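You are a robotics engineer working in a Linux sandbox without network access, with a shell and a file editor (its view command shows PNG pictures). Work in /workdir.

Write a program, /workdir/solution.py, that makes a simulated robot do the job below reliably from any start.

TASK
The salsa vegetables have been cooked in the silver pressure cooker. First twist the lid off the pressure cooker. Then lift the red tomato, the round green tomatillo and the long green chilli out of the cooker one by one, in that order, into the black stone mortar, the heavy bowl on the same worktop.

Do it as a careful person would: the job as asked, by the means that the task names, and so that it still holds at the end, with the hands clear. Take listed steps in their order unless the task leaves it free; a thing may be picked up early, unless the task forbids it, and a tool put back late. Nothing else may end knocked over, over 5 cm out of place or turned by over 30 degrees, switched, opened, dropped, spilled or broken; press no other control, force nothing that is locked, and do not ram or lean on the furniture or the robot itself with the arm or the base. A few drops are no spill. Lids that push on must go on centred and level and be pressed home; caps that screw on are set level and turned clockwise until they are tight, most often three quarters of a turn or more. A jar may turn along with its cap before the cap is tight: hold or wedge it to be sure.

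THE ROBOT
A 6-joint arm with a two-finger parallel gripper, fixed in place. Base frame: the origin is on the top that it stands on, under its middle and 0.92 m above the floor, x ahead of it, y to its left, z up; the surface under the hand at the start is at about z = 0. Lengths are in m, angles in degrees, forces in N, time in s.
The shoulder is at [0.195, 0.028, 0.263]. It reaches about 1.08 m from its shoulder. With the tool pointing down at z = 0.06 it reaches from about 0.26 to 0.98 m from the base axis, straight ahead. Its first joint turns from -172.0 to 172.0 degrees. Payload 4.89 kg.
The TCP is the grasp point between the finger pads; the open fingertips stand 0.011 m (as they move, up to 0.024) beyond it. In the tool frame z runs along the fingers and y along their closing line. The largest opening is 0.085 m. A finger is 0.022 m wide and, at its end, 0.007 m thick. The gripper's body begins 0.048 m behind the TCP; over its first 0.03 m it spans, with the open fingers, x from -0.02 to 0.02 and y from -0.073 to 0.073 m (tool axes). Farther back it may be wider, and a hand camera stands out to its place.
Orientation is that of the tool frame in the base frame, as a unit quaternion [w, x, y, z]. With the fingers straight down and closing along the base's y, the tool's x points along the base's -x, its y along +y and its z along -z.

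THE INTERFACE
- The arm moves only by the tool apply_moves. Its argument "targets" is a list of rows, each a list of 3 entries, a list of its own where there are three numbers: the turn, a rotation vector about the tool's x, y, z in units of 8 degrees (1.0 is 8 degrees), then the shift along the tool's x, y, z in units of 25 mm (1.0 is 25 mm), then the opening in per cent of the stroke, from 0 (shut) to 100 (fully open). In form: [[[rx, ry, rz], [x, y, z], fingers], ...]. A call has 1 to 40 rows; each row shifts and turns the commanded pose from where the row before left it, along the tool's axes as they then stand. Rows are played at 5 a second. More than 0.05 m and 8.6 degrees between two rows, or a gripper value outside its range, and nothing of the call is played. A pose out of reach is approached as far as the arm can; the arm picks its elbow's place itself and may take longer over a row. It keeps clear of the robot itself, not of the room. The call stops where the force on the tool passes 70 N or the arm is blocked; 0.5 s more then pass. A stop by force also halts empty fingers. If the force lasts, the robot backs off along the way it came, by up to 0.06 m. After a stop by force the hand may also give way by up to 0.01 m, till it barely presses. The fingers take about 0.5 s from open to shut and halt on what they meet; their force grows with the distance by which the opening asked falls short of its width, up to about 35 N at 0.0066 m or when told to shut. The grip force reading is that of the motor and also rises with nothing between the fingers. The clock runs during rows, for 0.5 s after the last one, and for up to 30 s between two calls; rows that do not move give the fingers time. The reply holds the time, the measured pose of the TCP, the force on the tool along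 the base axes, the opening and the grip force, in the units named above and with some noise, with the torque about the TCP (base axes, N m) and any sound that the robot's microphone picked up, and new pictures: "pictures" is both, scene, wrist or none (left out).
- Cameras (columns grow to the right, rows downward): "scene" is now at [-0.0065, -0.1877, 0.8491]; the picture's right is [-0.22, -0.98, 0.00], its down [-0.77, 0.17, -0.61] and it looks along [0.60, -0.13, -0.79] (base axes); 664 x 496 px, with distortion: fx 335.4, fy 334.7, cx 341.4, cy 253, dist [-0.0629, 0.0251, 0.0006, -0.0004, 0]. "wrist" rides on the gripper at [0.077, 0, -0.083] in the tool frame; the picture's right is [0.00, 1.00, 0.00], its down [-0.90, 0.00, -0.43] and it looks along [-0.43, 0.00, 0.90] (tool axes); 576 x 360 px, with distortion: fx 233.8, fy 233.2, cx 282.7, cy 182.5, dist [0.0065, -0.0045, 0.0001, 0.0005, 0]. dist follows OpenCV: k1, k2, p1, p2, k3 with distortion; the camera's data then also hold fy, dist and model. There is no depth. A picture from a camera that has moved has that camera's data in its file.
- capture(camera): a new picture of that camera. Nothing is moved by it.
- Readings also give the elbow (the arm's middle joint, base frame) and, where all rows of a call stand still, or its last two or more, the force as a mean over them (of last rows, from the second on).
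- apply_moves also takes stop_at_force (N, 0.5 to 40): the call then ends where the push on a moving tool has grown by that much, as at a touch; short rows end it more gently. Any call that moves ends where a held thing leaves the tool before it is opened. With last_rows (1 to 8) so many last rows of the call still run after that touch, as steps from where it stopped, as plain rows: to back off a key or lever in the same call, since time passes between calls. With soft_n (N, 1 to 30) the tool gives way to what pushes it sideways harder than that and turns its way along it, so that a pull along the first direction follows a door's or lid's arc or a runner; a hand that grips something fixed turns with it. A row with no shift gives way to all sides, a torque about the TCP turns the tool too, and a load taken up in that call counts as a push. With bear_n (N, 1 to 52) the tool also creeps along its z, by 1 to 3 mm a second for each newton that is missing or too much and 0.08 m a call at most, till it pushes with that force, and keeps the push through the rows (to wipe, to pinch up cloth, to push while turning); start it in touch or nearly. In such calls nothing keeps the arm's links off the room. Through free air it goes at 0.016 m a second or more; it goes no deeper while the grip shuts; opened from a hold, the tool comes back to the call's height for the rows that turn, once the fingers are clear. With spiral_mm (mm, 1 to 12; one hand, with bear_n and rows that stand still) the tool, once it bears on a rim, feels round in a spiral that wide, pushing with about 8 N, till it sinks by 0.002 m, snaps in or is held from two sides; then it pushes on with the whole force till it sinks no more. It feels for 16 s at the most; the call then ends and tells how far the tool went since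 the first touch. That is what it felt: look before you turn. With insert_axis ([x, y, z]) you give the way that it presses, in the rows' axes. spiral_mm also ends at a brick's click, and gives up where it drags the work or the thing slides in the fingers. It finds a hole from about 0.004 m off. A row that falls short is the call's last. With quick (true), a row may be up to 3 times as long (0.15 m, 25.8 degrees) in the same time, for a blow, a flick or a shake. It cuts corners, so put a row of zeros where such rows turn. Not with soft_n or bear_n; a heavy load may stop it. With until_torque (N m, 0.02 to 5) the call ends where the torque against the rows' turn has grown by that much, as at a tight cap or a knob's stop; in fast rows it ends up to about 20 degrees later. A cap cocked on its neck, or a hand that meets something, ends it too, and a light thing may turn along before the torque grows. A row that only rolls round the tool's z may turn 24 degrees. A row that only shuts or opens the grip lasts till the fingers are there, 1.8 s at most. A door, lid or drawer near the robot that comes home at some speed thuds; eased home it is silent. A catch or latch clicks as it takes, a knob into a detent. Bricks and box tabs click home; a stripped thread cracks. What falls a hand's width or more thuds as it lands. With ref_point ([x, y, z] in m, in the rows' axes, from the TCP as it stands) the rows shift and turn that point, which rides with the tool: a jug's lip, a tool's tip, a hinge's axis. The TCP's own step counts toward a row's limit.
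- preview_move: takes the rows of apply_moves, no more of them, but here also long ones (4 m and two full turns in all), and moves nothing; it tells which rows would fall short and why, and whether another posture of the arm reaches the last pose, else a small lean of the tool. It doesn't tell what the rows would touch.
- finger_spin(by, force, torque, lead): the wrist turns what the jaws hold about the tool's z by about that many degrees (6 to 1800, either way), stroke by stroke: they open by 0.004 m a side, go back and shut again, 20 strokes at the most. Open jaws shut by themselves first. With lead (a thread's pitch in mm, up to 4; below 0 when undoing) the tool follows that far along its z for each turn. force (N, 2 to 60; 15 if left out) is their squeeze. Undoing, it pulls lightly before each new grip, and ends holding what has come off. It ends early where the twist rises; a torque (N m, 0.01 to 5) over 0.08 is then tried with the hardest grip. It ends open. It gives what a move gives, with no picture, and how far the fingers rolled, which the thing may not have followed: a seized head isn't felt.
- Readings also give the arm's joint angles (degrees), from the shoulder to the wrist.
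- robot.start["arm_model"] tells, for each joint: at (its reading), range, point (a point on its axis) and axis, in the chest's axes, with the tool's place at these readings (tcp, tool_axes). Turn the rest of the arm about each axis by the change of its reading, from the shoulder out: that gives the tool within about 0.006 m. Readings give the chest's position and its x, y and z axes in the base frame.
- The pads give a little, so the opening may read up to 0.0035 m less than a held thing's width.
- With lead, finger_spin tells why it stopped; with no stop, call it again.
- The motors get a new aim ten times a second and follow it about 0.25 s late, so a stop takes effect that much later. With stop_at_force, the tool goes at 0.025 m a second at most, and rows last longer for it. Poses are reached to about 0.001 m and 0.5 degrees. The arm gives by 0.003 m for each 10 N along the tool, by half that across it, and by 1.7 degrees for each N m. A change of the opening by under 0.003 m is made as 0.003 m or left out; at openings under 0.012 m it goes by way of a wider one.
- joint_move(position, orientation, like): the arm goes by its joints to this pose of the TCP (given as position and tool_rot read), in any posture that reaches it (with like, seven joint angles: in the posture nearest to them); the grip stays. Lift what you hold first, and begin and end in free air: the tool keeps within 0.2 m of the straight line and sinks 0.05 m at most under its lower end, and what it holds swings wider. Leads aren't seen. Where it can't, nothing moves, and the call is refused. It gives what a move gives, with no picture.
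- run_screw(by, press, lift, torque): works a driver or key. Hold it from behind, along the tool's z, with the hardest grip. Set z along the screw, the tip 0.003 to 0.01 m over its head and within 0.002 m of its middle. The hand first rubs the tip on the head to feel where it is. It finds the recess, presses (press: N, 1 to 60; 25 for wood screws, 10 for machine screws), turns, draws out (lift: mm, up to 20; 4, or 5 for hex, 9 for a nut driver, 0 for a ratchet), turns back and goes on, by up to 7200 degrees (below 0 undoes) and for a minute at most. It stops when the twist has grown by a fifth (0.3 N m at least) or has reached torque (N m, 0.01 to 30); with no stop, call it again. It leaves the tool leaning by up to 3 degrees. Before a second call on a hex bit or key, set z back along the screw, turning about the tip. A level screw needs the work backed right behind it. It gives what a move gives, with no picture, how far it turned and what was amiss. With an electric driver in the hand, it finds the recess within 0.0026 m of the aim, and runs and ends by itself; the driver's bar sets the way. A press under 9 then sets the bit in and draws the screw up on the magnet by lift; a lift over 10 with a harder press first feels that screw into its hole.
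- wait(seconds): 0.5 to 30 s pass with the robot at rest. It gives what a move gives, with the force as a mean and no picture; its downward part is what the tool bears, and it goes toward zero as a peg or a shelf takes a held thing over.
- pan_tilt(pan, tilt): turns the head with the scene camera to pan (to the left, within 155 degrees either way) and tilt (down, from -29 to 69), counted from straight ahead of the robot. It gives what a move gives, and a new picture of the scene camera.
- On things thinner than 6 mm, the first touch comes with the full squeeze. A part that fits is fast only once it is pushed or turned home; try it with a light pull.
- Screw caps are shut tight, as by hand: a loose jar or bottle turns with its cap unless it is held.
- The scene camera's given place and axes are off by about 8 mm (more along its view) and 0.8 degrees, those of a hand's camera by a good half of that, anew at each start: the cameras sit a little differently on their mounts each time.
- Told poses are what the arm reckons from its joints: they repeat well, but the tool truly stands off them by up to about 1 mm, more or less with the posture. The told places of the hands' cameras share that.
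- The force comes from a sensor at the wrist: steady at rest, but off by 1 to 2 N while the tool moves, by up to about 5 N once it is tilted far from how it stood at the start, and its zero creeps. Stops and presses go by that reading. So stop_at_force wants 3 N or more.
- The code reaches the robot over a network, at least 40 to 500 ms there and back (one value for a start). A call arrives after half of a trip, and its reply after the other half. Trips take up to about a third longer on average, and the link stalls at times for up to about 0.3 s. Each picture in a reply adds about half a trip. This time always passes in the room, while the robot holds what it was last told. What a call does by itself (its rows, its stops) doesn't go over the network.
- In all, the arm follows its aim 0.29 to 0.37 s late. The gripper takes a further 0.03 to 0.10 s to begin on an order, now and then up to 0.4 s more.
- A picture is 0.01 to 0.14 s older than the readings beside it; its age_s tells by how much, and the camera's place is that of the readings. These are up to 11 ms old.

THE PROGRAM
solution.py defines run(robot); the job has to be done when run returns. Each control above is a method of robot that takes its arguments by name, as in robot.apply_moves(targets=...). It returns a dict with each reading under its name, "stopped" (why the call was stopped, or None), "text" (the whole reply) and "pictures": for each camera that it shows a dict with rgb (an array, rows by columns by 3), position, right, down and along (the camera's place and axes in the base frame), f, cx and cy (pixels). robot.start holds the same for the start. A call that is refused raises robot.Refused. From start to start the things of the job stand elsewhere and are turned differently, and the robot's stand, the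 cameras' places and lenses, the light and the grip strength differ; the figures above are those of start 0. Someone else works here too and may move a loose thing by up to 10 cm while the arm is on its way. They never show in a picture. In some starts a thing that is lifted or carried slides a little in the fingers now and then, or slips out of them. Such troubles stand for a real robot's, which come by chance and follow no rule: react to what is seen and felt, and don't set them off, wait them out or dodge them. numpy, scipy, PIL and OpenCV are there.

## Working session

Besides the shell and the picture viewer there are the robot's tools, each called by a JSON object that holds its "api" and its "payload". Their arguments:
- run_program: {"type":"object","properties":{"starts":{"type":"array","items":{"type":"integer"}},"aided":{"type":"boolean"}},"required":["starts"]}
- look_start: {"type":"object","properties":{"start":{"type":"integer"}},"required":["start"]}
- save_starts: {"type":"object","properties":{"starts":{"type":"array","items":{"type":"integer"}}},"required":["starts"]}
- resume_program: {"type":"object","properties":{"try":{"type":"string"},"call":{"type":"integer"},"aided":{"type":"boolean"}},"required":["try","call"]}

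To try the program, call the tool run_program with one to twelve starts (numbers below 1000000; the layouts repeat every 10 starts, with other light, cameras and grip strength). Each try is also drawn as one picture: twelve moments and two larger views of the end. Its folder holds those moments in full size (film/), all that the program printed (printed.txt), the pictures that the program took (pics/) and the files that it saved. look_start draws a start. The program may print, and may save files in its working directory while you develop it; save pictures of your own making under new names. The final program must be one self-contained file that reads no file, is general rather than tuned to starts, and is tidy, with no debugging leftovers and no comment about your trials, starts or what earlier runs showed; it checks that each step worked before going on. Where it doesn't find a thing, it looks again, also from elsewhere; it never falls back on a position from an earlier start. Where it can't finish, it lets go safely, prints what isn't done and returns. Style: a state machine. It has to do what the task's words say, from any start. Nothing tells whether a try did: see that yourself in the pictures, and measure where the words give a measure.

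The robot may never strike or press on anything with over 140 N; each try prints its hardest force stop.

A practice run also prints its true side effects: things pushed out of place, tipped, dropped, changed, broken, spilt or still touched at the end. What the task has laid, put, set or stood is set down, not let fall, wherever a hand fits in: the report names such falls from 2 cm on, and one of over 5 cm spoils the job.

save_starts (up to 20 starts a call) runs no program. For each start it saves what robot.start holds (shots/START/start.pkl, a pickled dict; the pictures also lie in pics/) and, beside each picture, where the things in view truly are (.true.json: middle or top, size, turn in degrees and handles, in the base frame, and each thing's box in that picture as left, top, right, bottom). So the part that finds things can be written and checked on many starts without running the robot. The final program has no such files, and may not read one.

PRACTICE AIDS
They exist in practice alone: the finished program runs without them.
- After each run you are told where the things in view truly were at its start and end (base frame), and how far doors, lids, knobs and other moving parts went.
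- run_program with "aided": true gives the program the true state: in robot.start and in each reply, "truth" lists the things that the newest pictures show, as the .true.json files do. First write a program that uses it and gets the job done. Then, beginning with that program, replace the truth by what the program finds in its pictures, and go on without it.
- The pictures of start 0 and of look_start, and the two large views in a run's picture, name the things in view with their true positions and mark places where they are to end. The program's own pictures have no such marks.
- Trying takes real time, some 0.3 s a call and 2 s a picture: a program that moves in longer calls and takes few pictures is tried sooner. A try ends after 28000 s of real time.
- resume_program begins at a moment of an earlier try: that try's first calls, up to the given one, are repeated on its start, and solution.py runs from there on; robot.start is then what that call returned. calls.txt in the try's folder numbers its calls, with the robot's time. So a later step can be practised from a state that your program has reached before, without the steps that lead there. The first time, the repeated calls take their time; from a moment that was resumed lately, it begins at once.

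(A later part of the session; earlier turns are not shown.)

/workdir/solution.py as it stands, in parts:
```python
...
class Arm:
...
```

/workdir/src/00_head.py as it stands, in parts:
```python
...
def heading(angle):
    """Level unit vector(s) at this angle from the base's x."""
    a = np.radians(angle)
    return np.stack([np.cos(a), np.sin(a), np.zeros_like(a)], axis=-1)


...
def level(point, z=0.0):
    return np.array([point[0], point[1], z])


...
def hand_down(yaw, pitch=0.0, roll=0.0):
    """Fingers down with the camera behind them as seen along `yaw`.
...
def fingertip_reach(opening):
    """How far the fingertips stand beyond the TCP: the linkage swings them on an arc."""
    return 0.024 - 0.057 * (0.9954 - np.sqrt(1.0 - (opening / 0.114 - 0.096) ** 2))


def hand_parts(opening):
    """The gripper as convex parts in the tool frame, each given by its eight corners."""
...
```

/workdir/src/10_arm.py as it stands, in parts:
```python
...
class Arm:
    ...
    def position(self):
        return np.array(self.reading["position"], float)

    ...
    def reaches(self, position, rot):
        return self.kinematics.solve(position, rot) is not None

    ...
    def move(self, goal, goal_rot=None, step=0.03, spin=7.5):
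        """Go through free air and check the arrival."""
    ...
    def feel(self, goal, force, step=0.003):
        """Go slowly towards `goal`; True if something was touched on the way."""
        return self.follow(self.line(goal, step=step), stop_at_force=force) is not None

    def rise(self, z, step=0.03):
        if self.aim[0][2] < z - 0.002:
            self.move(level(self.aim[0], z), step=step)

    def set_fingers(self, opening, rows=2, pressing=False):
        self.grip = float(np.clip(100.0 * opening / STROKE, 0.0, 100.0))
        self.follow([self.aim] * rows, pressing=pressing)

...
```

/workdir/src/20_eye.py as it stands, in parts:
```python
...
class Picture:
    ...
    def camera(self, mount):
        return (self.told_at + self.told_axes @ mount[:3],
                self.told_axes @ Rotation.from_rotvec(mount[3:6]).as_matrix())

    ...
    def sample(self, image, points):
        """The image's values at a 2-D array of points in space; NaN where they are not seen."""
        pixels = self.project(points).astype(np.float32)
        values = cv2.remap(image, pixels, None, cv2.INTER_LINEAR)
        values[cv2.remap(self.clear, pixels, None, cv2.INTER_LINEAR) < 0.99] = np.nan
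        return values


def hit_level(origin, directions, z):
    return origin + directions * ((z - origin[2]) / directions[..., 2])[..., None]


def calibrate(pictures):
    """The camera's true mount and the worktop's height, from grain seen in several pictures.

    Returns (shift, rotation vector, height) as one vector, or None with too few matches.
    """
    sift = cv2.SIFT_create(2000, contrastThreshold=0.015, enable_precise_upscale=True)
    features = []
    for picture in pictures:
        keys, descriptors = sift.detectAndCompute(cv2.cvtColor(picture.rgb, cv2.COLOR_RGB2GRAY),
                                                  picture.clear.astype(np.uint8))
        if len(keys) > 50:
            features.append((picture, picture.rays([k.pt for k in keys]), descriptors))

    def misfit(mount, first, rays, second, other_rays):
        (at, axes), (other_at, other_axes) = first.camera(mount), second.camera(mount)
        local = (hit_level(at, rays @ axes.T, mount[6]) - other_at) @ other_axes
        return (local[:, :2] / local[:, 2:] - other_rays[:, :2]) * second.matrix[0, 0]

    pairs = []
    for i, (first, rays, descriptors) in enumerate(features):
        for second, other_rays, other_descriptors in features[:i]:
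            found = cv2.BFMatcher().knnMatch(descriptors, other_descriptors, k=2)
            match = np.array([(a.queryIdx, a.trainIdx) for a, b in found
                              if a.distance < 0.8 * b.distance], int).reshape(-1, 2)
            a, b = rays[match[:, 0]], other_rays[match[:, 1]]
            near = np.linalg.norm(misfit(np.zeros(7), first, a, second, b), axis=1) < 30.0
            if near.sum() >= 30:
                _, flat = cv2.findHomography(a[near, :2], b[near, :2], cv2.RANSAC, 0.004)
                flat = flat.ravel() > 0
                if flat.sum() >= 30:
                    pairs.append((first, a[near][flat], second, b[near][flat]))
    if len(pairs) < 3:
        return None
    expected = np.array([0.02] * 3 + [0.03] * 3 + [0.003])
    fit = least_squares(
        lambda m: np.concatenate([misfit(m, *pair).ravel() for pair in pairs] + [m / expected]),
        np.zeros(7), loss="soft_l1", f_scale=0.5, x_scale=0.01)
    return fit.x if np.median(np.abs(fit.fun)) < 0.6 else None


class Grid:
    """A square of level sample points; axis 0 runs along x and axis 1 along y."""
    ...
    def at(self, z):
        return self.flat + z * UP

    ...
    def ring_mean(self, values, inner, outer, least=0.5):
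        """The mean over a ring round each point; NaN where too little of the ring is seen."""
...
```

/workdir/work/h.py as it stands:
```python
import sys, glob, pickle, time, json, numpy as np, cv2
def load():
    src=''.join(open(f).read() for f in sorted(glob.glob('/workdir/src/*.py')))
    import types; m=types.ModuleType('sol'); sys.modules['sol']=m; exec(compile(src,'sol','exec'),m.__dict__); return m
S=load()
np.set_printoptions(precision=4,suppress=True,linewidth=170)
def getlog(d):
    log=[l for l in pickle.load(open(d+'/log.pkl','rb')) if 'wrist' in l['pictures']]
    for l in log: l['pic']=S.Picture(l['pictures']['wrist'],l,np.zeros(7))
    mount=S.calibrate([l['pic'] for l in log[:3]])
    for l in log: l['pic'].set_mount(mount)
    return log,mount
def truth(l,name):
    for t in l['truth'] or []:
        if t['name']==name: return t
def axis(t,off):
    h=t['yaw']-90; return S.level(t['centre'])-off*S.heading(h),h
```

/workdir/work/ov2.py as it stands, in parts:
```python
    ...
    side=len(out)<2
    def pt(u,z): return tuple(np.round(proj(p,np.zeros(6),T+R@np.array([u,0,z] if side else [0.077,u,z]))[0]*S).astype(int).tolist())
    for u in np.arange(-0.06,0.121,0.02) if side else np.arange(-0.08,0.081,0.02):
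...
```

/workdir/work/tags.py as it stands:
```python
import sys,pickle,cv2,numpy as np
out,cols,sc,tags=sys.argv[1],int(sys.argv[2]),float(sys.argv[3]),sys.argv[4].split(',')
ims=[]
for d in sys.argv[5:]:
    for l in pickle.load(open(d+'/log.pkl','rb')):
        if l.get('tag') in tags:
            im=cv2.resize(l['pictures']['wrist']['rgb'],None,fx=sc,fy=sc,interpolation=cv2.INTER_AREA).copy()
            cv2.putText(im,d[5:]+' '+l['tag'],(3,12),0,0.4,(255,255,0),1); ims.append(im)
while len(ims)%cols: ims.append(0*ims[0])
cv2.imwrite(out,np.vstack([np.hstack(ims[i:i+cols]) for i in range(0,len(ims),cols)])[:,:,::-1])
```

View /workdir/work/g2.png

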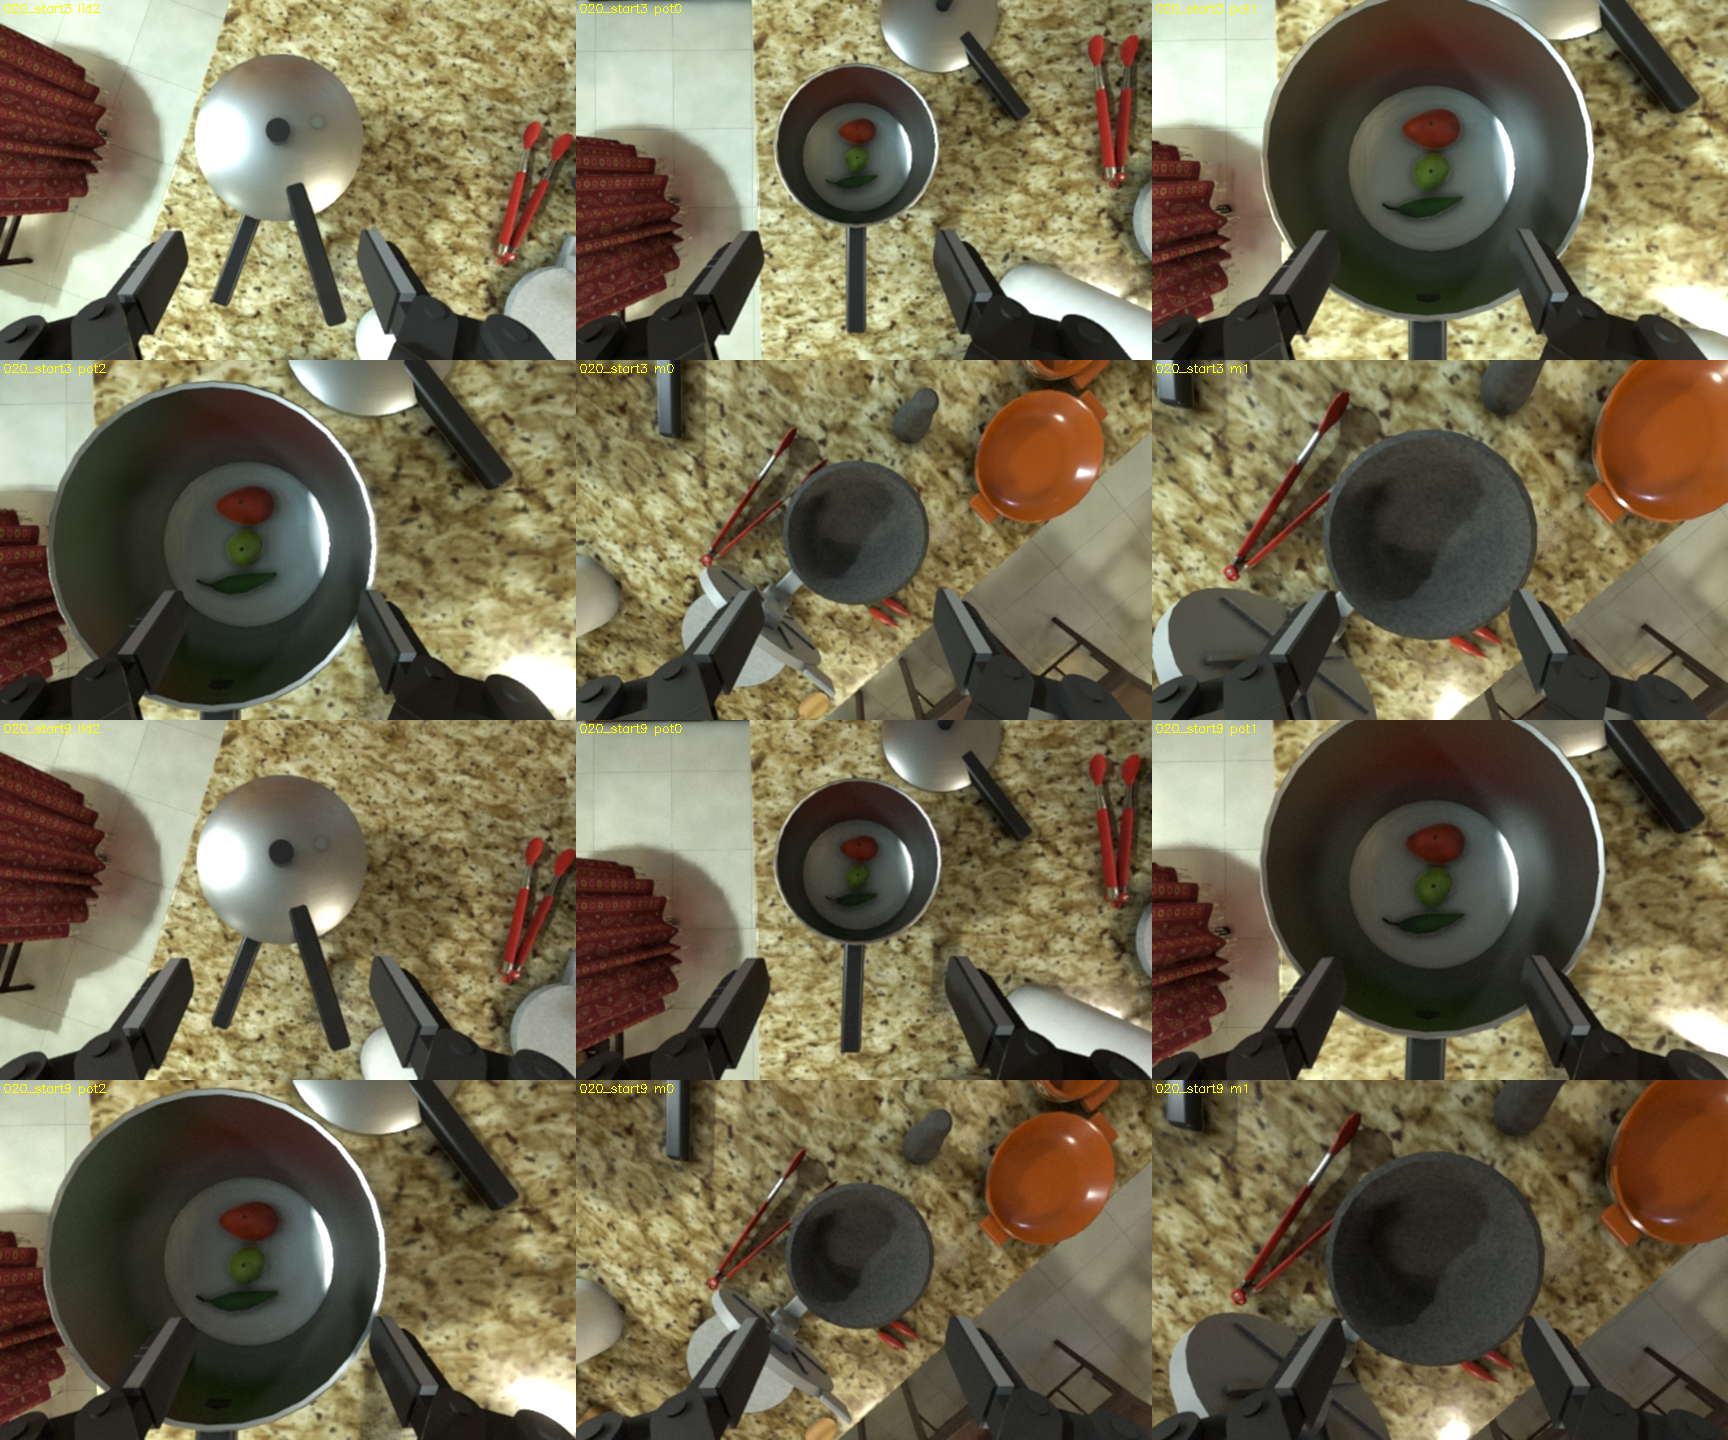

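```bash
cd /workdir && cat > work/dev.py <<'EOF'

# ---- dev wrapper
import pickle as _pk
class Spy:
    def __init__(s, robot):
        s.r=robot; s.start=dict(robot.start); s.Refused=robot.Refused; s.log=[]; s.last=robot.start; s.truth={}; s.tag=''
        s.note(robot.start)
    def note(s,rep):
        if 'position' in rep: s.last=rep
        for t in rep.get('truth') or []: s.truth[t['name']]=t
        if rep.get('pictures') and 'wrist' in rep['pictures']:
            s.log.append(dict(s.last,pictures=rep['pictures'],truth=rep.get('truth'),tag=s.tag))
        return rep
    def __getattr__(s,n):
        f=getattr(s.r,n)
        def g(**k):
            rep=s.note(f(**k))
            if rep.get('stopped'): print('   STOP',rep['stopped'][:70])
            return rep
        return g
    def show(s,tag=''):
        l=s.last; print('  ',tag,*[l.get(k) for k in ('clock','position','ft_force','width','grip_force')])
    def save(s): _pk.dump(s.log,open('log.pkl','wb'))
EOF
cat > work/e15.py <<'EOF'
def run(robot):
    r=Spy(robot); print(list(robot.start.keys()))
    try: job(r)
    finally: r.save()
def job(r):
    a=Arm(r); r.capture(camera='wrist')
    print(r.truth)
    m=level(r.truth['lava stone mortar']['centre'])
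    a.set_fingers(0,3)
    a.move(m+0.16*UP,hand_down(0))
    for ang in (0,180):
      for rad in (0,0.015,0.03,0.04,0.05,0.06,0.07,0.08,0.09):
        p=m+rad*heading(ang+90.)
        a.move(p+0.14*UP); a.feel(p+0.03*UP,3.0); print(ang,rad,'tip z',round(a.position[2]-fingertip_reach(0),4),a.position-p,a.force); a.rise(0.14)
EOF
cat src/*.py work/dev.py work/e15.py > solution.py; python -c "
import pickle,json
l=pickle.load(open('runs/020_start3/log.pkl','rb'))
for x in l:
    if x['tag']=='pot1':
        for t in x['truth']: print(t)
"
```

```text
{'name': 'pressure cooker', 'centre': [0.533, -0.493, 0.075], 'size': [0.21, 0.35, 0.15], 'yaw': 44.0, 'tilt': 0, 'foot_top_z': [0.0, 0.15]}
{'name': 'plum tomato', 'centre': [0.449, -0.407, 0.029], 'size': [0.072, 0.048, 0.046], 'yaw': 45.0, 'tilt': 0, 'foot_top_z': [0.006, 0.052]}
{'name': 'lava stone mortar', 'centre': [0.795, 0.118, 0.05], 'size': [0.2, 0.2, 0.1], 'yaw': 139.0, 'tilt': 0, 'foot_top_z': [0.0, 0.1]}
{'name': 'tomatillo', 'centre': [0.484, -0.443, 0.026], 'size': [0.046, 0.046, 0.04], 'yaw': 44.0, 'tilt': 0, 'foot_top_z': [0.006, 0.046]}
{'name': 'jalapeno chilli', 'centre': [0.513, -0.473, 0.019], 'size': [0.075, 0.032, 0.025], 'yaw': 44.0, 'tilt': 0, 'foot_top_z': [0.006, 0.031]}
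{'name': 'pressure cooker lid', 'centre': [0.468, -0.149, 0.028], 'size': [0.222, 0.361, 0.055], 'yaw': 82.0, 'tilt': 0, 'foot_top_z': [0.0, 0.055]}
{'name': 'paper towel roll', 'centre': [0.91, -0.398, 0.143], 'size': [0.144, 0.137, 0.285], 'yaw': 45.0, 'tilt': 0, 'foot_top_z': [0.0, 0.285]}
{'name': 'steel bowl', 'centre': [0.937, -0.6, 0.082], 'size': [0.168, 0.168, 0.058], 'yaw': 45.0, 'tilt': 180, 'foot_top_z': [0.053, 0.111]}
```

{"api": "resume_program", "payload": {"try": "020_start3", "call": 49, "aided": true}}

```text
start 3: the program ran to its end; ended at 213 s after 57 calls; force stops 1, the hardest at 70 N; side effects: none; picture: runs/021_start3/film.png
truly, at the start (base frame, m): pressure cooker middle [0.534, -0.491, 0.075], turned 45.0 degrees; lava stone mortar middle [0.795, 0.118, 0.05], turned 139.0 degrees; pressure cooker lid middle [0.53, -0.488, 0.178], turned 45.0 degrees
truly, at the end (base frame, m): pressure cooker middle [0.533, -0.493, 0.075], turned 44.0 degrees; lava stone mortar middle [0.796, 0.118, 0.05], turned 139.0 degrees; tomatillo middle [0.484, -0.443, 0.026], turned 44.0 degrees; jalapeno chilli middle [0.513, -0.473, 0.019], turned 44.0 degrees; tortilla press lid middle [0.885, 0.009, 0.143], turned to 112.0 degrees (shut 0.0, open 112.0); tongs middle [0.742, -0.056, 0.015], turned 135.0 degrees; tortilla press middle [0.979, -0.088, 0.025], turned 45.0 degrees; stone pestle middle [0.629, 0.205, 0.052], turned 45.0 degrees; clay casserole middle [0.689, 0.392, 0.022], turned 135.0 degrees; pressure cooker lid middle [0.468, -0.149, 0.028], turned 82.0 degrees; tortilla press lever middle [1.133, -0.242, 0.096], turned to 135.0 degrees (shut 0.0, open 135.0); paper towel roll middle [0.91, -0.398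, 0.143], turned 45.0 degrees
truly, parts that move: flour cupboard drawer slides from 0 (shut) to 390 (open) mm: 0 at the start, 0 to 0 on the way, 0 at the end; bowl cupboard drawer slides from 0 (shut) to 390 (open) mm: 0 at the start, 0 to 0 on the way, 0 at the end; tortilla press lid turns from 0 (shut) to 112 (open) degrees: 112 at the start, 112 to 112 on the way, 112 at the end; tortilla press lever turns from 0 (shut) to 135 (open) degrees: 135 at the start, 135 to 135 on the way, 135 at the end
0439 [ 5.00e-04 -1.00e-04  6.79e-02] [0.7 0.  1.5]
   STOP stopped in row 26: the force on the tool changed by as much as was ask
0 0.015 tip z 0.0437 [-0.0004 -0.0004  0.0677] [-0.4  0.1  0.9]
   STOP stopped in row 27: the force on the tool changed by as much as was ask
0 0.03 tip z 0.0439 [-1.00e-04  2.00e-04  6.79e-02] [-0.4  0.2  1. ]
   STOP stopped in row 27: the force on the tool changed by as much as was ask
0 0.04 tip z 0.0441 [-0.0006  0.      0.0681] [ 0.3 -0.3  1. ]
   STOP stopped in row 24: the force on the tool changed by as much as was ask
0 0.05 tip z 0.0514 [ 0.0005 -0.001   0.0754] [-0.1 -1.6 -0.1]
   STOP stopped in row 21: the force on the tool changed by as much as was ask
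0 0.06 tip z 0.0614 [-0.0004  0.0006  0.0854] [-0.3 -0.2 -0.5]
   STOP stopped in row 10: the force on the tool changed by as much as was ask
0 0.07 tip z 0.0937 [-0.0005  0.0006  0.1177] [ 0.3 -1.   1.2]
   STOP stopped in row 8: the force on the tool changed by as much as was aske
0 0.08 tip z 0.0993 [0.0004 0.     0.1233] [ 0.1 -0.2  1.3]
   STOP stopped in row 8: the force on the tool changed by as much as was aske
0 0.09 tip z 0.0981 [-1.000e-04  4.000e-04  1.221e-01] [ 0.2 -0.1  0.9]
   STOP stopped in row 26: the force on the tool changed by as much as was ask
180 0 tip z 0.0439 [-0.0008  0.0001  0.0679] [-0.2 -0.1 -0.1]
   STOP stopped in row 26: the force on the tool changed by as much as was ask
180 0.015 tip z 0.044 [-0.0004 -0.0005  0.068 ] [ 0.6 -0.6  1.1]
   STOP stopped in row 27: the force on the tool changed by as much as was ask
180 0.03 tip z 0.0438 [1.00e-04 9.00e-04 6.78e-02] [0.3 0.  1.7]
   STOP stopped in row 27: the force on the tool passed its limit at 70 N (the
180 0.04 tip z 0.044 [-0.0006 -0.0003  0.068 ] [ 0.2 -0.4  1.5]
   STOP stopped in row 23: the force on the tool changed by as much as was ask
180 0.05 tip z 0.054 [0.0007 0.0005 0.078 ] [0.2 0.  0.8]
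   STOP stopped in row 19: the force on the tool changed by as much as was ask
180 0.06 tip z 0.0667 [-0.0004 -0.0002  0.0907] [ 0.  -0.2 -0.9]
   STOP stopped in row 10: the force on the tool changed by as much as was ask
180 0.07 tip z 0.0938 [-0.0002 -0.0006  0.1178] [ 0.  -0.2  1.1]
   STOP stopped in row 8: the force on the tool changed by as much as was aske
180 0.08 tip z 0.0991 [1.000e-04 2.000e-04 1.231e-01] [ 0.6 -0.6  1.3]
   STOP stopped in row 5: the force on the tool changed by as much as was aske
180 0.09 tip z 0.1098 [-1.000e-04  2.000e-04  1.338e-01] [-0.6 -0.2  1.5]
```

```bash
cd /workdir && cat > work/plan_tmp.py <<'EOF'

def hand_points(opening):
    def box(x0, x1, y, z0, z1):
        return np.array([[x, s * y, z] for z in (z0, z1) for x in (x0, x1) for s in (-1, 1)])
    parts = hand_parts(opening) + [box(0.064, 0.099, 0.014, -0.082, -0.120), box(-0.055, 0.064, 0.02, -0.087, -0.124)]
    edges = [(i, i ^ bit) for i in range(8) for bit in (1, 2, 4) if i < i ^ bit]
    k = np.linspace(0, 1, 4)[:, None]
    points = [p[i] * k + p[j] * (1 - k) for p in parts for i, j in edges]
    points += [0.04 * heading(np.arange(0, 360, 30.)) - z * UP for z in (0.1, 0.125, 0.15)]
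    return np.unique(np.vstack(points).round(4), axis=0)

def pot_gap(p, c):
    r = np.linalg.norm(p[..., :2] - c[:2], axis=-1)
    return np.maximum(0.099 - r, p[..., 2] - POT_RIM)

def best_pose(a, tcp, close_yaws, opening, gap):
    pts = hand_points(opening); out=[]
    for yaw in close_yaws:
        for pitch in range(-40, 41, 5):
            for roll in range(-10, 11, 5):
                R = hand_down(yaw, pitch, roll)
                g = gap(tcp + pts @ R.T).min()
                out.append((min(g, 0.010) - 0.0001*abs(pitch) - 0.0002*abs(roll), g, yaw, pitch, roll))
    out.sort(reverse=True)
    for s, g, yaw, pitch, roll in out:
        if a.reaches(tcp, hand_down(yaw, pitch, roll)) and a.reaches(level(tcp,0.22), hand_down(yaw, pitch, roll)):
            print('pose', round(g,4), yaw, pitch, roll); return hand_down(yaw, pitch, roll)
EOF
cat > work/e16.py <<'EOF'
def run(robot):
    r=Spy(robot)
    try: job(r)
    finally: r.save()
def look(a,r,cam,yaw,pitch,tag):
    Q=hand_down(yaw,pitch); a.move(cam-Q@CAMERA_AT,Q); r.tag=tag; r.capture(camera='wrist')
def veg(r): print('   T',[(k[:6],t['centre'],t['yaw'],t['tilt']) for k,t in r.truth.items() if 'toma' in k or 'jal' in k])
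def job(r):
    a=Arm(r); r.capture(camera='wrist')
    m=level(r.truth['lava stone mortar']['centre'])
    a.rise(0.33)
    c=np.array([0.48,-0.44,0])
    for name,dy,op,ang in (('plum tomato',90,0.085,0),('tomatillo',90,0.065,120),('jalapeno chilli',0,0.05,240)):
        look(a,r,c+0.45*UP,-45,13,'pot'); veg(r)
        t=r.truth['pressure cooker']; c=level(t['centre'])-0.075*heading(t['yaw']-90.)
        t=r.truth[name]; p=np.array(t['centre']); p[2]=max(p[2],0.006+0.004+fingertip_reach(0.03))
        R=best_pose(a,p,[t['yaw']+dy,t['yaw']+dy-180],op,lambda q:pot_gap(q,c))
        a.grip=op/STROKE*100
        a.move(level(p,0.22),R); a.move(level(p,0.09),step=0.015); a.feel(p,5.0); r.show('down'); r.tag='at'; r.capture(camera='wrist')
        w=op
        while w>0.012:
            w-=0.0035; a.set_fingers(w,1); r.show('cmd %.4f'%w)
            if a.width>w+0.004: break
        a.move(level(p,0.06),step=0.005); r.show('lift'); r.tag='held'; r.capture(camera='wrist'); veg(r)
        a.move(level(p,0.24),step=0.015); r.show('up')
        q=m+0.03*heading(ang+0.)
        a.move(level(q,0.24),hand_down(0.0)); r.show('over'); r.tag='over'; r.capture(camera='wrist'); veg(r)
        a.move(level(q,0.13),step=0.015); a.feel(level(q,0.06),3.0,step=0.002); r.show('set')
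        a.set_fingers(min(a.width+0.014,STROKE)); a.rise(0.2,step=0.01); a.grip=100.
        look(a,r,m+0.38*UP,0,15,'mortar'); veg(r); a.rise(0.33)
EOF
cat src/*.py work/dev.py work/plan_tmp.py work/e16.py > solution.py
```

```text
(no output)
```

{"api": "resume_program", "payload": {"try": "020_start3", "call": 49, "aided": true}}

```text
start 3: the program ran to its end; ended at 268 s after 87 calls; force stops 0; side effects: none; picture: runs/022_start3/film.png
truly, at the start (base frame, m): pressure cooker middle [0.534, -0.491, 0.075], turned 45.0 degrees; lava stone mortar middle [0.795, 0.118, 0.05], turned 139.0 degrees; pressure cooker lid middle [0.53, -0.488, 0.178], turned 45.0 degrees
truly, at the end (base frame, m): pressure cooker middle [0.534, -0.494, 0.075], turned 44.0 degrees; plum tomato middle [0.82, 0.117, 0.067], turned -91.0 degrees; lava stone mortar middle [0.795, 0.119, 0.05], turned 138.0 degrees; tomatillo middle [0.779, 0.146, 0.064], turned 102.0 degrees; jalapeno chilli middle [0.515, -0.474, 0.019], turned 44.0 degrees; tortilla press lid middle [0.885, 0.009, 0.143], turned to 112.0 degrees (shut 0.0, open 112.0); serrano chilli middle [0.941, 0.191, 0.008], turned 61.0 degrees; serrano chilli middle [0.964, 0.167, 0.008], turned 53.0 degrees; stone pestle middle [0.629, 0.205, 0.052], turned 45.0 degrees; tongs middle [0.742, -0.056, 0.015], turned 135.0 degrees; tortilla press middle [0.979, -0.088, 0.025], turned 45.0 degrees; clay casserole middle [0.689, 0.392, 0.022], turned 135.0 degrees
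truly, parts that move: tortilla press lid turns from 0 (shut) to 112 (open) degrees: 112 at the start, 112 to 112 on the way, 112 at the end
0), ('plum t', [0.82, 0.116, 0.067], -91.0, 0)]
   up 180.3 [0.4843, -0.4432, 0.2395] [0.1, 0.2, -0.7] 0.042 16.6
   over 185.6 [0.7794, 0.1445, 0.2403] [-0.3, -0.5, -0.6] 0.0416 14.6
   T [('tomati', [0.778, 0.144, 0.233], 100.0, 5), ('jalape', [0.513, -0.473, 0.019], 44.0, 0), ('plum t', [0.82, 0.116, 0.067], -91.0, 0)]
   STOP stopped in row 31: the force on the tool changed by as much as was ask
   set 195.3 [0.7795, 0.1443, 0.0727] [0.6, -0.9, 0.8] 0.0416 14.9
   T [('tomati', [0.779, 0.146, 0.064], 102.0, 0), ('jalape', [0.513, -0.473, 0.019], 44.0, 0), ('plum t', [0.82, 0.117, 0.067], -91.0, 0)]
   T [('tomati', [0.779, 0.146, 0.064], 102.0, 0), ('jalape', [0.513, -0.473, 0.019], 44.0, 0), ('plum t', [0.82, 0.117, 0.067], -91.0, 0)]
pose -0.0053 44.0 5 10
   STOP stopped in row 3: the force on the tool changed by as much as was aske
   down 219.3 [0.5125, -0.4723, 0.086] [-3.2, 1.8, -0.7] 0.0501 0.0
   cmd 0.0465 221.3 [0.5131, -0.4723, 0.0867] [-3.3, 2.4, 1.1] 0.0468 0.0
   cmd 0.0430 222.4 [0.5131, -0.4723, 0.0866] [0.0, -0.2, 0.1] 0.0428 0.0
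   cmd 0.0395 224.1 [0.5131, -0.4723, 0.0866] [0.1, -0.1, 0.3] 0.0396 0.1
   cmd 0.0360 225.1 [0.5131, -0.4723, 0.0866] [-0.1, 0.3, 0.2] 0.0356 0.0
   cmd 0.0325 226.8 [0.5131, -0.4723, 0.0865] [-0.2, 0.1, -0.1] 0.0328 0.2
   cmd 0.0290 228.6 [0.5128, -0.4735, 0.0865] [0.0, 0.0, -0.1] 0.0289 0.1
   cmd 0.0255 230.3 [0.5128, -0.4735, 0.0865] [0.2, 0.1, -0.1] 0.0256 0.0
   cmd 0.0220 231.4 [0.5128, -0.4735, 0.0864] [0.1, 0.0, -0.2] 0.0216 0.1
   cmd 0.0185 233.1 [0.5128, -0.4735, 0.0864] [0.5, 0.0, -0.4] 0.0189 0.0
   cmd 0.0150 234.8 [0.5128, -0.4735, 0.0863] [0.1, 0.2, 0.0] 0.0148 0.0
   cmd 0.0115 236.5 [0.5129, -0.4733, 0.0874] [0.3, 0.3, -0.1] 0.0116 0.1
   lift 238.5 [0.5131, -0.4734, 0.0617] [-1.6, 1.7, 1.8] 0.0116 0.2
   T [('tomati', [0.779, 0.146, 0.064], 102.0, 0), ('jalape', [0.514, -0.474, 0.019], 44.0, 0), ('plum t', [0.82, 0.117, 0.067], -91.0, 0)]
   up 243.1 [0.5136, -0.4729, 0.2396] [0.3, 0.5, -0.1] 0.0116 0.1
   over 249.2 [0.7803, 0.0914, 0.2403] [0.3, 0.1, -0.3] 0.0116 0.0
   T [('tomati', [0.779, 0.146, 0.064], 102.0, 0), ('jalape', [0.515, -0.474, 0.019], 44.0, 0), ('plum t', [0.82, 0.117, 0.067], -91.0, 0)]
   STOP stopped in row 34: the force on the tool changed by as much as was ask
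   set 259.4 [0.7807, 0.0917, 0.0683] [0.2, -0.1, 1.1] 0.0116 0.1
   T [('tomati', [0.779, 0.146, 0.064], 102.0, 0), ('jalape', [0.515, -0.474, 0.019], 44.0, 0), ('plum t', [0.82, 0.117, 0.067], -91.0, 0)]
```

```bash
cd /workdir && head -50 runs/022_start3/printed.txt; python work/tags.py work/g2.png 3 1 pot,at,held,over,mortar runs/022_start3
```

```text
   T [('tomati', [0.484, -0.443, 0.026], 44.0, 0), ('jalape', [0.513, -0.473, 0.019], 44.0, 0), ('plum t', [0.449, -0.407, 0.029], 45.0, 0)]
pose 0.0087 135.0 -15 0
   down 105.7 [0.4491, -0.4071, 0.0322] [0.2, 0.0, 0.3] 0.0852 0.1
   cmd 0.0815 107.8 [0.4491, -0.4071, 0.0322] [0.3, 0.0, 0.1] 0.0824 0.1
   cmd 0.0780 108.8 [0.4491, -0.4071, 0.0322] [0.5, -0.1, 0.3] 0.0784 0.0
   cmd 0.0745 110.5 [0.4491, -0.4071, 0.0321] [0.5, 0.0, 0.2] 0.0744 0.0
   cmd 0.0710 112.3 [0.4491, -0.4071, 0.0321] [0.2, 0.2, 0.5] 0.0716 0.2
   cmd 0.0675 113.5 [0.4493, -0.407, 0.033] [0.7, 0.0, 1.0] 0.0692 4.6
   cmd 0.0640 114.8 [0.4492, -0.4074, 0.0335] [0.3, 0.4, 3.1] 0.0672 10.7
   cmd 0.0605 116.7 [0.4494, -0.4076, 0.034] [-0.1, -0.1, 4.0] 0.066 16.5
   lift 118.7 [0.4495, -0.4073, 0.0591] [0.3, -0.6, -0.9] 0.0657 15.8
   T [('tomati', [0.484, -0.443, 0.026], 44.0, 0), ('jalape', [0.513, -0.473, 0.019], 44.0, 0), ('plum t', [0.449, -0.407, 0.054], 44.0, 0)]
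   up 122.3 [0.4496, -0.4072, 0.2393] [0.0, 0.0, -1.1] 0.0657 15.3
   over 129.5 [0.826, 0.1175, 0.2388] [0.3, -1.0, -1.0] 0.0657 14.6
   T [('tomati', [0.484, -0.443, 0.026], 44.0, 0), ('jalape', [0.513, -0.473, 0.019], 44.0, 0), ('plum t', [0.826, 0.117, 0.234], -91.0, 15)]
   STOP stopped in row 31: the force on the tool changed by as much as was ask
   set 139.0 [0.8265, 0.117, 0.0737] [0.9, 0.0, 0.4] 0.0657 15.7
   T [('tomati', [0.484, -0.443, 0.026], 44.0, 0), ('jalape', [0.513, -0.473, 0.019], 44.0, 0), ('plum t', [0.82, 0.116, 0.067], -91.0, 0)]
   T [('tomati', [0.484, -0.443, 0.026], 44.0, 0), ('jalape', [0.513, -0.473, 0.019], 44.0, 0), ('plum t', [0.82, 0.116, 0.067], -91.0, 0)]
pose 0.0113 -46.0 5 0
   down 161.8 [0.4854, -0.4443, 0.0329] [0.4, 0.2, 0.5] 0.0653 0.0
   cmd 0.0615 163.1 [0.4853, -0.4443, 0.0328] [0.2, 0.2, 0.7] 0.0612 0.0
   cmd 0.0580 164.8 [0.4853, -0.4443, 0.0328] [0.4, 0.1, 0.6] 0.0584 0.1
   cmd 0.0545 166.7 [0.4853, -0.4443, 0.0328] [0.3, 0.1, 0.3] 0.0543 0.1
   cmd 0.0510 168.4 [0.4853, -0.4443, 0.0328] [0.6, 0.1, 0.6] 0.0512 0.1
   cmd 0.0475 169.5 [0.4853, -0.4443, 0.0328] [0.5, 0.5, 0.5] 0.0472 0.1
   cmd 0.0440 171.2 [0.4853, -0.4443, 0.0329] [0.2, -0.1, 0.8] 0.0452 1.3
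   cmd 0.0405 172.4 [0.4854, -0.4444, 0.0333] [0.4, 0.2, 1.6] 0.0436 9.3
   cmd 0.0370 173.7 [0.4852, -0.4443, 0.0334] [0.6, 0.1, 1.1] 0.042 17.2
   lift 175.8 [0.4853, -0.444, 0.0594] [-0.4, 0.0, -1.0] 0.042 16.4
   T [('tomati', [0.484, -0.443, 0.052], 44.0, 0), ('jalape', [0.513, -0.473, 0.019], 44.0, 0), ('plum t', [0.82, 0.116, 0.067], -91.0, 0)]
   up 180.3 [0.4843, -0.4432, 0.2395] [0.1, 0.2, -0.7] 0.042 16.6
   over 185.6 [0.7794, 0.1445, 0.2403] [-0.3, -0.5, -0.6] 0.0416 14.6
   T [('tomati', [0.778, 0.144, 0.233], 100.0, 5), ('jalape', [0.513, -0.473, 0.019], 44.0, 0), ('plum t', [0.82, 0.116, 0.067], -91.0, 0)]
   STOP stopped in row 31: the force on the tool changed by as much as was ask
   set 195.3 [0.7795, 0.1443, 0.0727] [0.6, -0.9, 0.8] 0.0416 14.9
   T [('tomati', [0.779, 0.146, 0.064], 102.0, 0), ('jalape', [0.513, -0.473, 0.019], 44.0, 0), ('plum t', [0.82, 0.117, 0.067], -91.0, 0)]
   T [('tomati', [0.779, 0.146, 0.064], 102.0, 0), ('jalape', [0.513, -0.473, 0.019], 44.0, 0), ('plum t', [0.82, 0.117, 0.067], -91.0, 0)]
pose -0.0053 44.0 5 10
   STOP stopped in row 3: the force on the tool changed by as much as was aske
   down 219.3 [0.5125, -0.4723, 0.086] [-3.2, 1.8, -0.7] 0.0501 0.0
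   cmd 0.0465 221.3 [0.5131, -0.4723, 0.0867] [-3.3, 2.4, 1.1] 0.0468 0.0
   cmd 0.0430 222.4 [0.5131, -0.4723, 0.0866] [0.0, -0.2, 0.1] 0.0428 0.0
   cmd 0.0395 224.1 [0.5131, -0.4723, 0.0866] [0.1, -0.1, 0.3] 0.0396 0.1
   cmd 0.0360 225.1 [0.5131, -0.4723, 0.0866] [-0.1, 0.3, 0.2] 0.0356 0.0
   cmd 0.0325 226.8 [0.5131, -0.4723, 0.0865] [-0.2, 0.1, -0.1] 0.0328 0.2
   cmd 0.0290 228.6 [0.5128, -0.4735, 0.0865] [0.0, 0.0, -0.1] 0.0289 0.1
   cmd 0.0255 230.3 [0.5128, -0.4735, 0.0865] [0.2, 0.1, -0.1] 0.0256 0.0
   cmd 0.0220 231.4 [0.5128, -0.4735, 0.0864] [0.1, 0.0, -0.2] 0.0216 0.1
   cmd 0.0185 233.1 [0.5128, -0.4735, 0.0864] [0.5, 0.0, -0.4] 0.0189 0.0
```

View /workdir/work/g2.png

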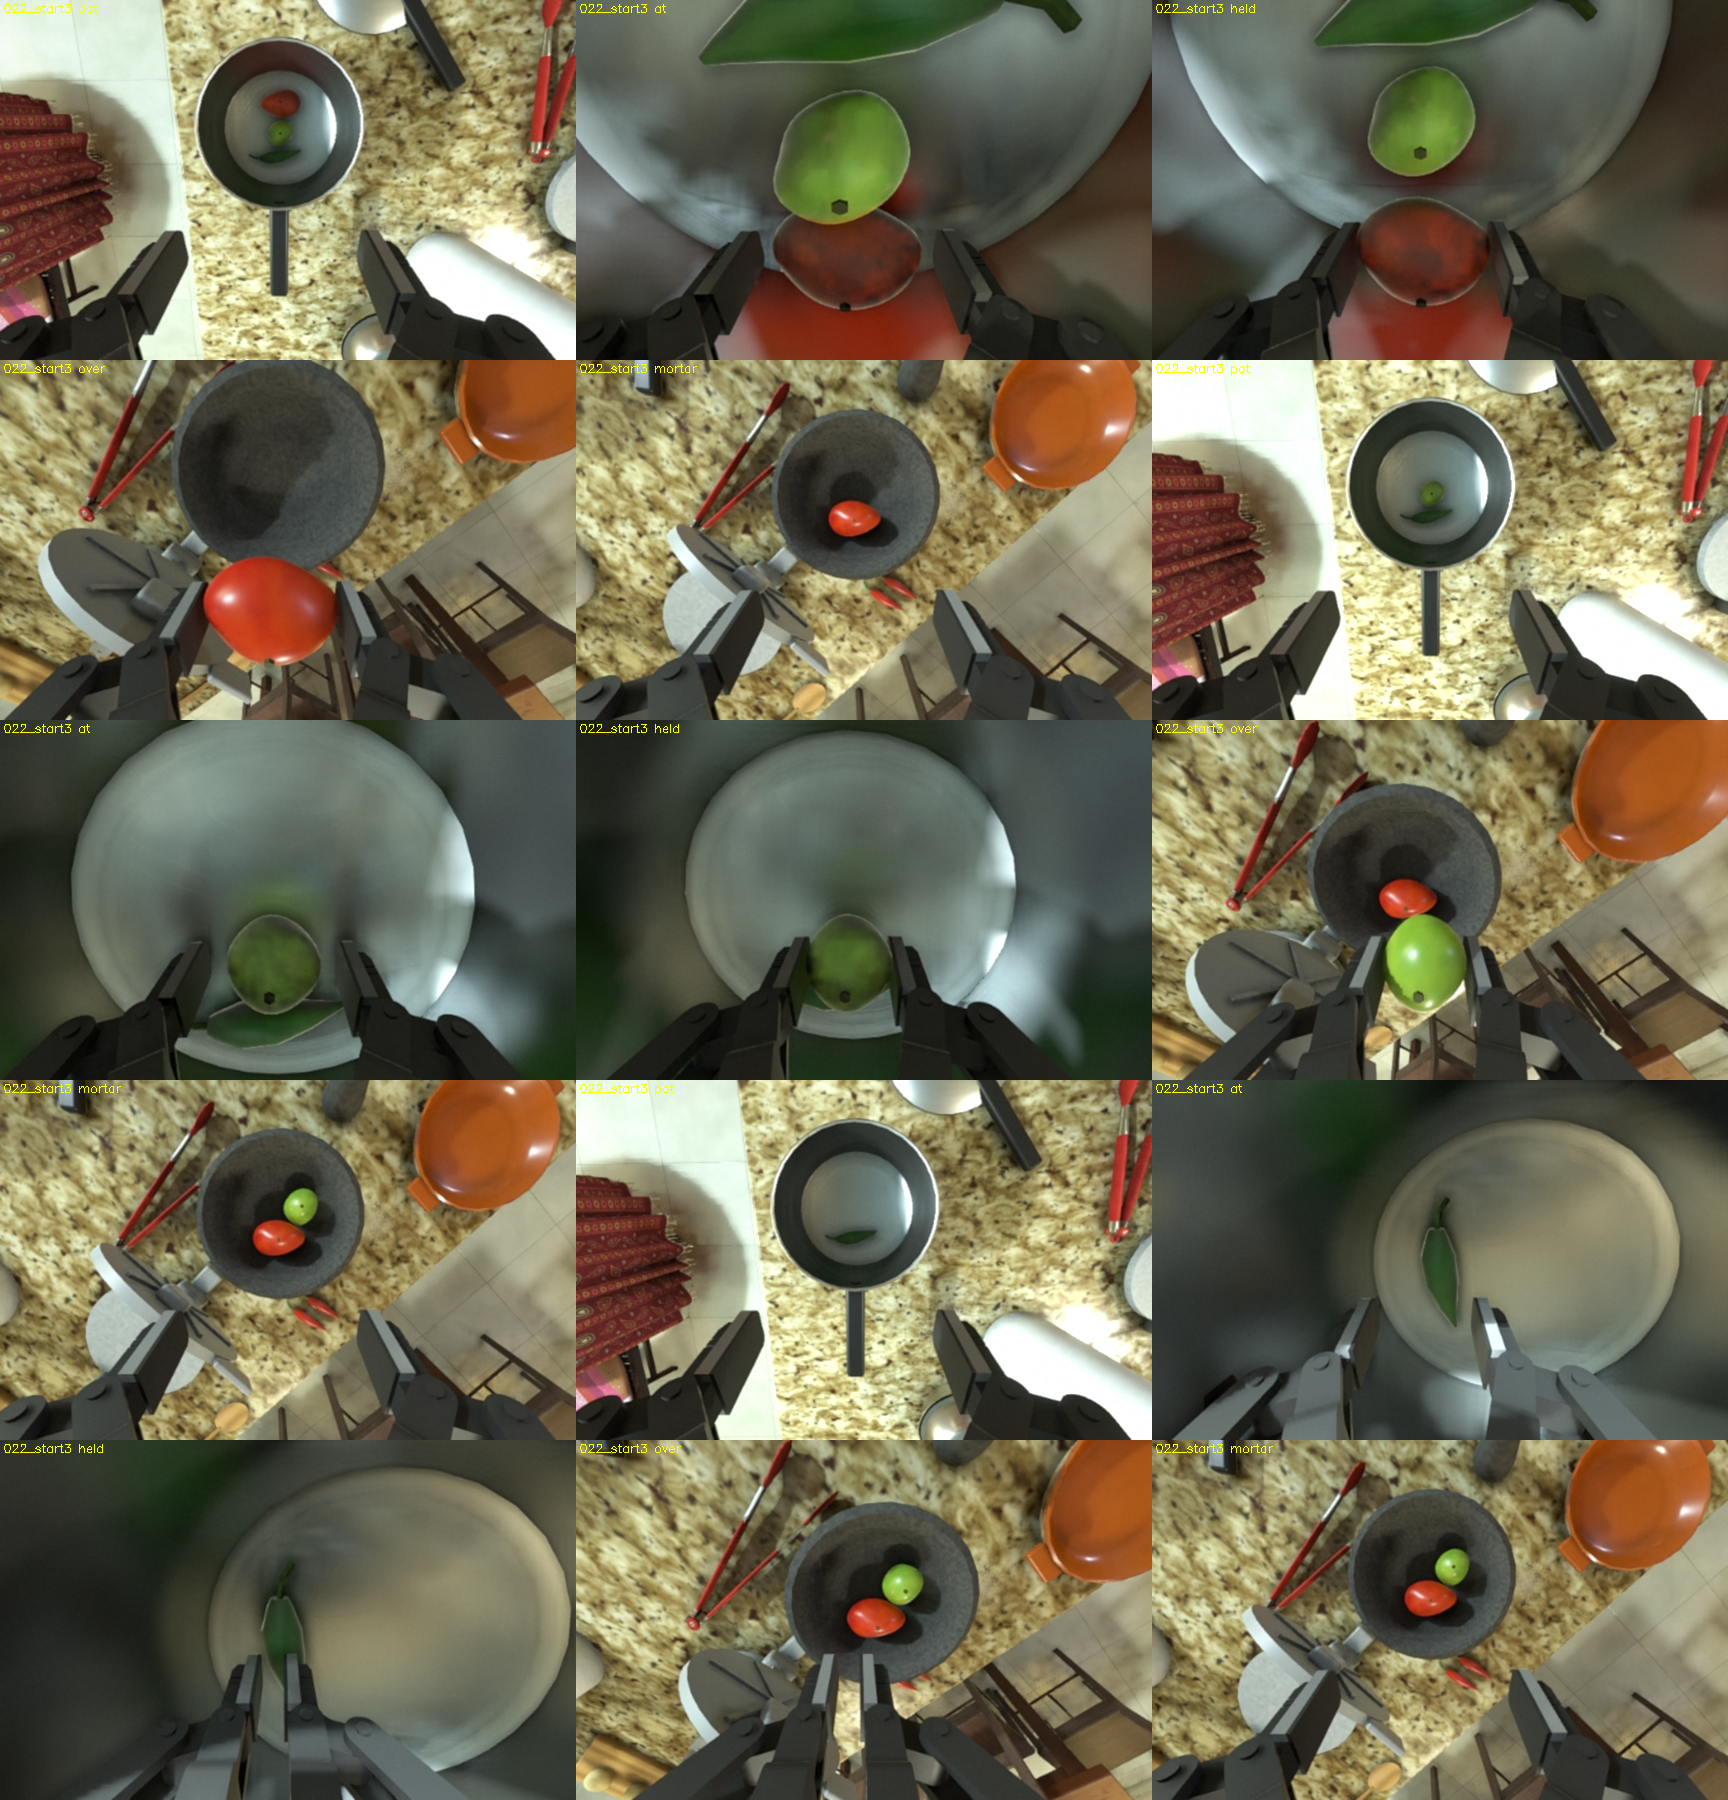

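```bash
cd /workdir && python - <<'EOF'
import re
s=open('src/20_eye.py').read()
s=s.replace('''    """The camera's true mount and the worktop's height, from grain seen in several pictures.

    Returns (shift, rotation vector, height) as one vector, or None with too few matches.
    """''','''    """The camera's true mount, from the worktop's grain as seen in several pictures.

    Returns a shift and a rotation vector in one array, or None with too few matches.
    """''')
s=s.replace("hit_level(at, rays @ axes.T, mount[6])","hit_level(at, rays @ axes.T, 0.0)").replace("np.zeros(7)","np.zeros(6)").replace("[0.02] * 3 + [0.03] * 3 + [0.003]","[0.02] * 3 + [0.03] * 3").replace("mount[3:6]","mount[3:]")
open('src/20_eye.py','w').write(s)
s=open('work/h.py').read().replace('zeros(7)','zeros(6)'); open('work/h.py','w').write(s)
EOF
cat > work/t2.py <<'EOF'
from h import *
for d in sorted(glob.glob('runs/020*')):
    t=time.time(); log,m=getlog(d); t=time.time()-t
    full=S.calibrate([l['pic'] for l in log])
    print(d,round(t,1),m[:3]*1e3,np.degrees(m[3:6]),'| diff',(full-m)[:3]*1e3,np.degrees(full-m)[3:])
    for l in log:
        p=l['pic']; tag=l['tag']
        if tag in('pot0','pot1','m0'):
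            out=[]
            for t in l['truth']:
                if t['name'] in('plum tomato','tomatillo','jalapeno chilli','lava stone mortar') and (tag=='m0')==('mortar' in t['name']):
                    g=S.Grid(t['centre'],0.006 if tag!='m0' else 0.05,0.001); v=p.sample(p.colour,g.at(t['centre'][2])).reshape(-1,3)
                    out.append((t['name'][:6],np.round([np.median(v.mean(1)),np.median(v[:,0]-v[:,1]),np.median(v[:,1]-v[:,2])],2).tolist()))
            v=p.colour.reshape(-1,3)
            print('  ',tag,out,'all',np.round([np.median(v.mean(1)),np.median(v[:,0]-v[:,1]),np.median(v[:,1]-v[:,2])],2))
EOF
python work/t2.py
```

```text
runs/020_start2 0.4 [-0.4697  0.6113  7.4142] [-0.1717  0.0412  0.2688] | diff [-0.284  -0.2474 -0.0695] [-0.033   0.0164  0.0025]
runs/020_start3 0.4 [ 7.7601 -1.0027  3.3629] [ 0.002  -0.2901  0.3498] | diff [-0.8318 -0.5682 -0.2468] [-0.0565 -0.0023  0.0697]
   pot0 [('plum t', [3.880000114440918, 0.8600000143051147, 0.4099999964237213]), ('tomati', [4.150000095367432, -0.27000001072883606, 0.8500000238418579]), ('jalape', [3.4700000286102295, -0.46000000834465027, 0.5899999737739563])] all [4.8  0.02 0.22]
   pot1 [('plum t', [3.9600000381469727, 0.8100000023841858, 0.38999998569488525]), ('tomati', [4.230000019073486, -0.23999999463558197, 0.8500000238418579]), ('jalape', [3.5999999046325684, -0.47999998927116394, 0.5899999737739563])] all [4.51 0.02 0.22]
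   m0 [('lava s', [4.0, -0.0, 0.12999999523162842])] all [4.64 0.05 0.31]
runs/020_start6 0.4 [1.3919 3.9658 8.2313] [-0.3695  0.1303 -0.2941] | diff [-0.704  -1.1682  0.2214] [-0.0762 -0.0029  0.0468]
   pot0 [('plum t', [3.75, 0.8899999856948853, 0.4099999964237213]), ('tomati', [3.9800000190734863, -0.18000000715255737, 0.8899999856948853]), ('jalape', [3.2799999713897705, -0.41999998688697815, 0.6700000166893005])] all [4.64 0.08 0.24]
   pot1 [('plum t', [3.740000009536743, 0.8899999856948853, 0.41999998688697815]), ('tomati', [3.990000009536743, -0.1899999976158142, 0.9100000262260437]), ('jalape', [3.3399999141693115, -0.3799999952316284, 0.6000000238418579])] all [4.19 0.08 0.23]
   m0 [('lava s', [3.8399999141693115, 0.05999999865889549, 0.1599999964237213])] all [4.41 0.1  0.32]
runs/020_start7 0.4 [ -0.2      6.1007 -12.2148] [ 0.1002 -0.5587 -0.2001] | diff [-0.7686 -0.6076  0.2595] [-0.0239  0.0259  0.0536]
   pot0 [('plum t', [4.050000190734863, 0.8700000047683716, 0.4399999976158142]), ('tomati', [4.210000038146973, -0.17000000178813934, 0.8899999856948853]), ('jalape', [3.619999885559082, -0.3499999940395355, 0.6399999856948853])] all [4.81 0.1  0.27]
   pot1 [('plum t', [3.950000047683716, 0.8799999952316284, 0.44999998807907104]), ('tomati', [4.170000076293945, -0.18000000715255737, 0.9300000071525574]), ('jalape', [3.5, -0.4000000059604645, 0.7099999785423279])] all [4.37 0.11 0.27]
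   m0 [('lava s', [3.9200000762939453, 0.07999999821186066, 0.1899999976158142])] all [4.51 0.12 0.35]
runs/020_start8 0.4 [ 0.6318  0.5734 -2.1812] [ 0.4025  0.091  -0.016 ] | diff [-0.2209  0.0675 -0.0555] [0.003  0.0096 0.0125]
runs/020_start9 0.4 [ 2.2238 -2.4781  6.8595] [ 0.1836 -0.2412  0.4899] | diff [-0.2421 -0.3103 -0.1429] [-0.0535  0.0294 -0.0378]
   pot0 [('plum t', [3.5999999046325684, 0.8799999952316284, 0.4399999976158142]), ('tomati', [3.8499999046325684, -0.2199999988079071, 0.8700000047683716]), ('jalape', [3.190000057220459, -0.4399999976158142, 0.6200000047683716])] all [4.61 0.07 0.24]
   pot1 [('plum t', [3.740000009536743, 0.8500000238418579, 0.4099999964237213]), ('tomati', [3.9800000190734863, -0.20999999344348907, 0.8799999952316284]), ('jalape', [3.380000114440918, -0.4699999988079071, 0.6700000166893005])] all [4.27 0.06 0.22]
   m0 [('lava s', [3.9100000858306885, 0.03999999910593033, 0.12999999523162842])] all [4.51 0.08 0.33]
```

```bash
cd /workdir && cat > work/t3.py <<'EOF'
from h import *
rows=[]
def show(v,lo,hi): 
    im=np.clip((np.nan_to_num(v,nan=lo)-lo)/(hi-lo),0,1)[::-1,::-1]; return cv2.resize((im*255).astype(np.uint8),(330,330))
for d in ['runs/020_start2','runs/020_start7']:
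    log,m=getlog(d)
    for l in log:
        if l['tag'] not in('s1','s2','s3'): continue
        p=l['pic']; g=S.Grid([0.6,-0.15],0.6,0.004)
        grey=p.sample(p.grey,g.at(0.198)); knob=g.ring_mean(grey,0.026,0.045)-g.ring_mean(grey,0,0.009)
        grain=g.ring_mean(p.sample(p.grain,g.at(0.17)),0.035,0.09)
        grey=p.sample(p.grey,g.at(0.095))
        dark=g.ring_mean(grey,0.11,0.135,0.3)-g.ring_mean(grey,0.06,0.095)
        rows.append(np.hstack([show(grey,3,5.5),show(knob,0,1.2),show(grain,0,0.05),show(dark,0,1),show(p.sample(p.grain,g.at(0.0)),0,0.05)]))
cv2.imwrite('work/g.png',np.vstack(rows))
EOF
python work/t3.py
```

```text
(no output)
```

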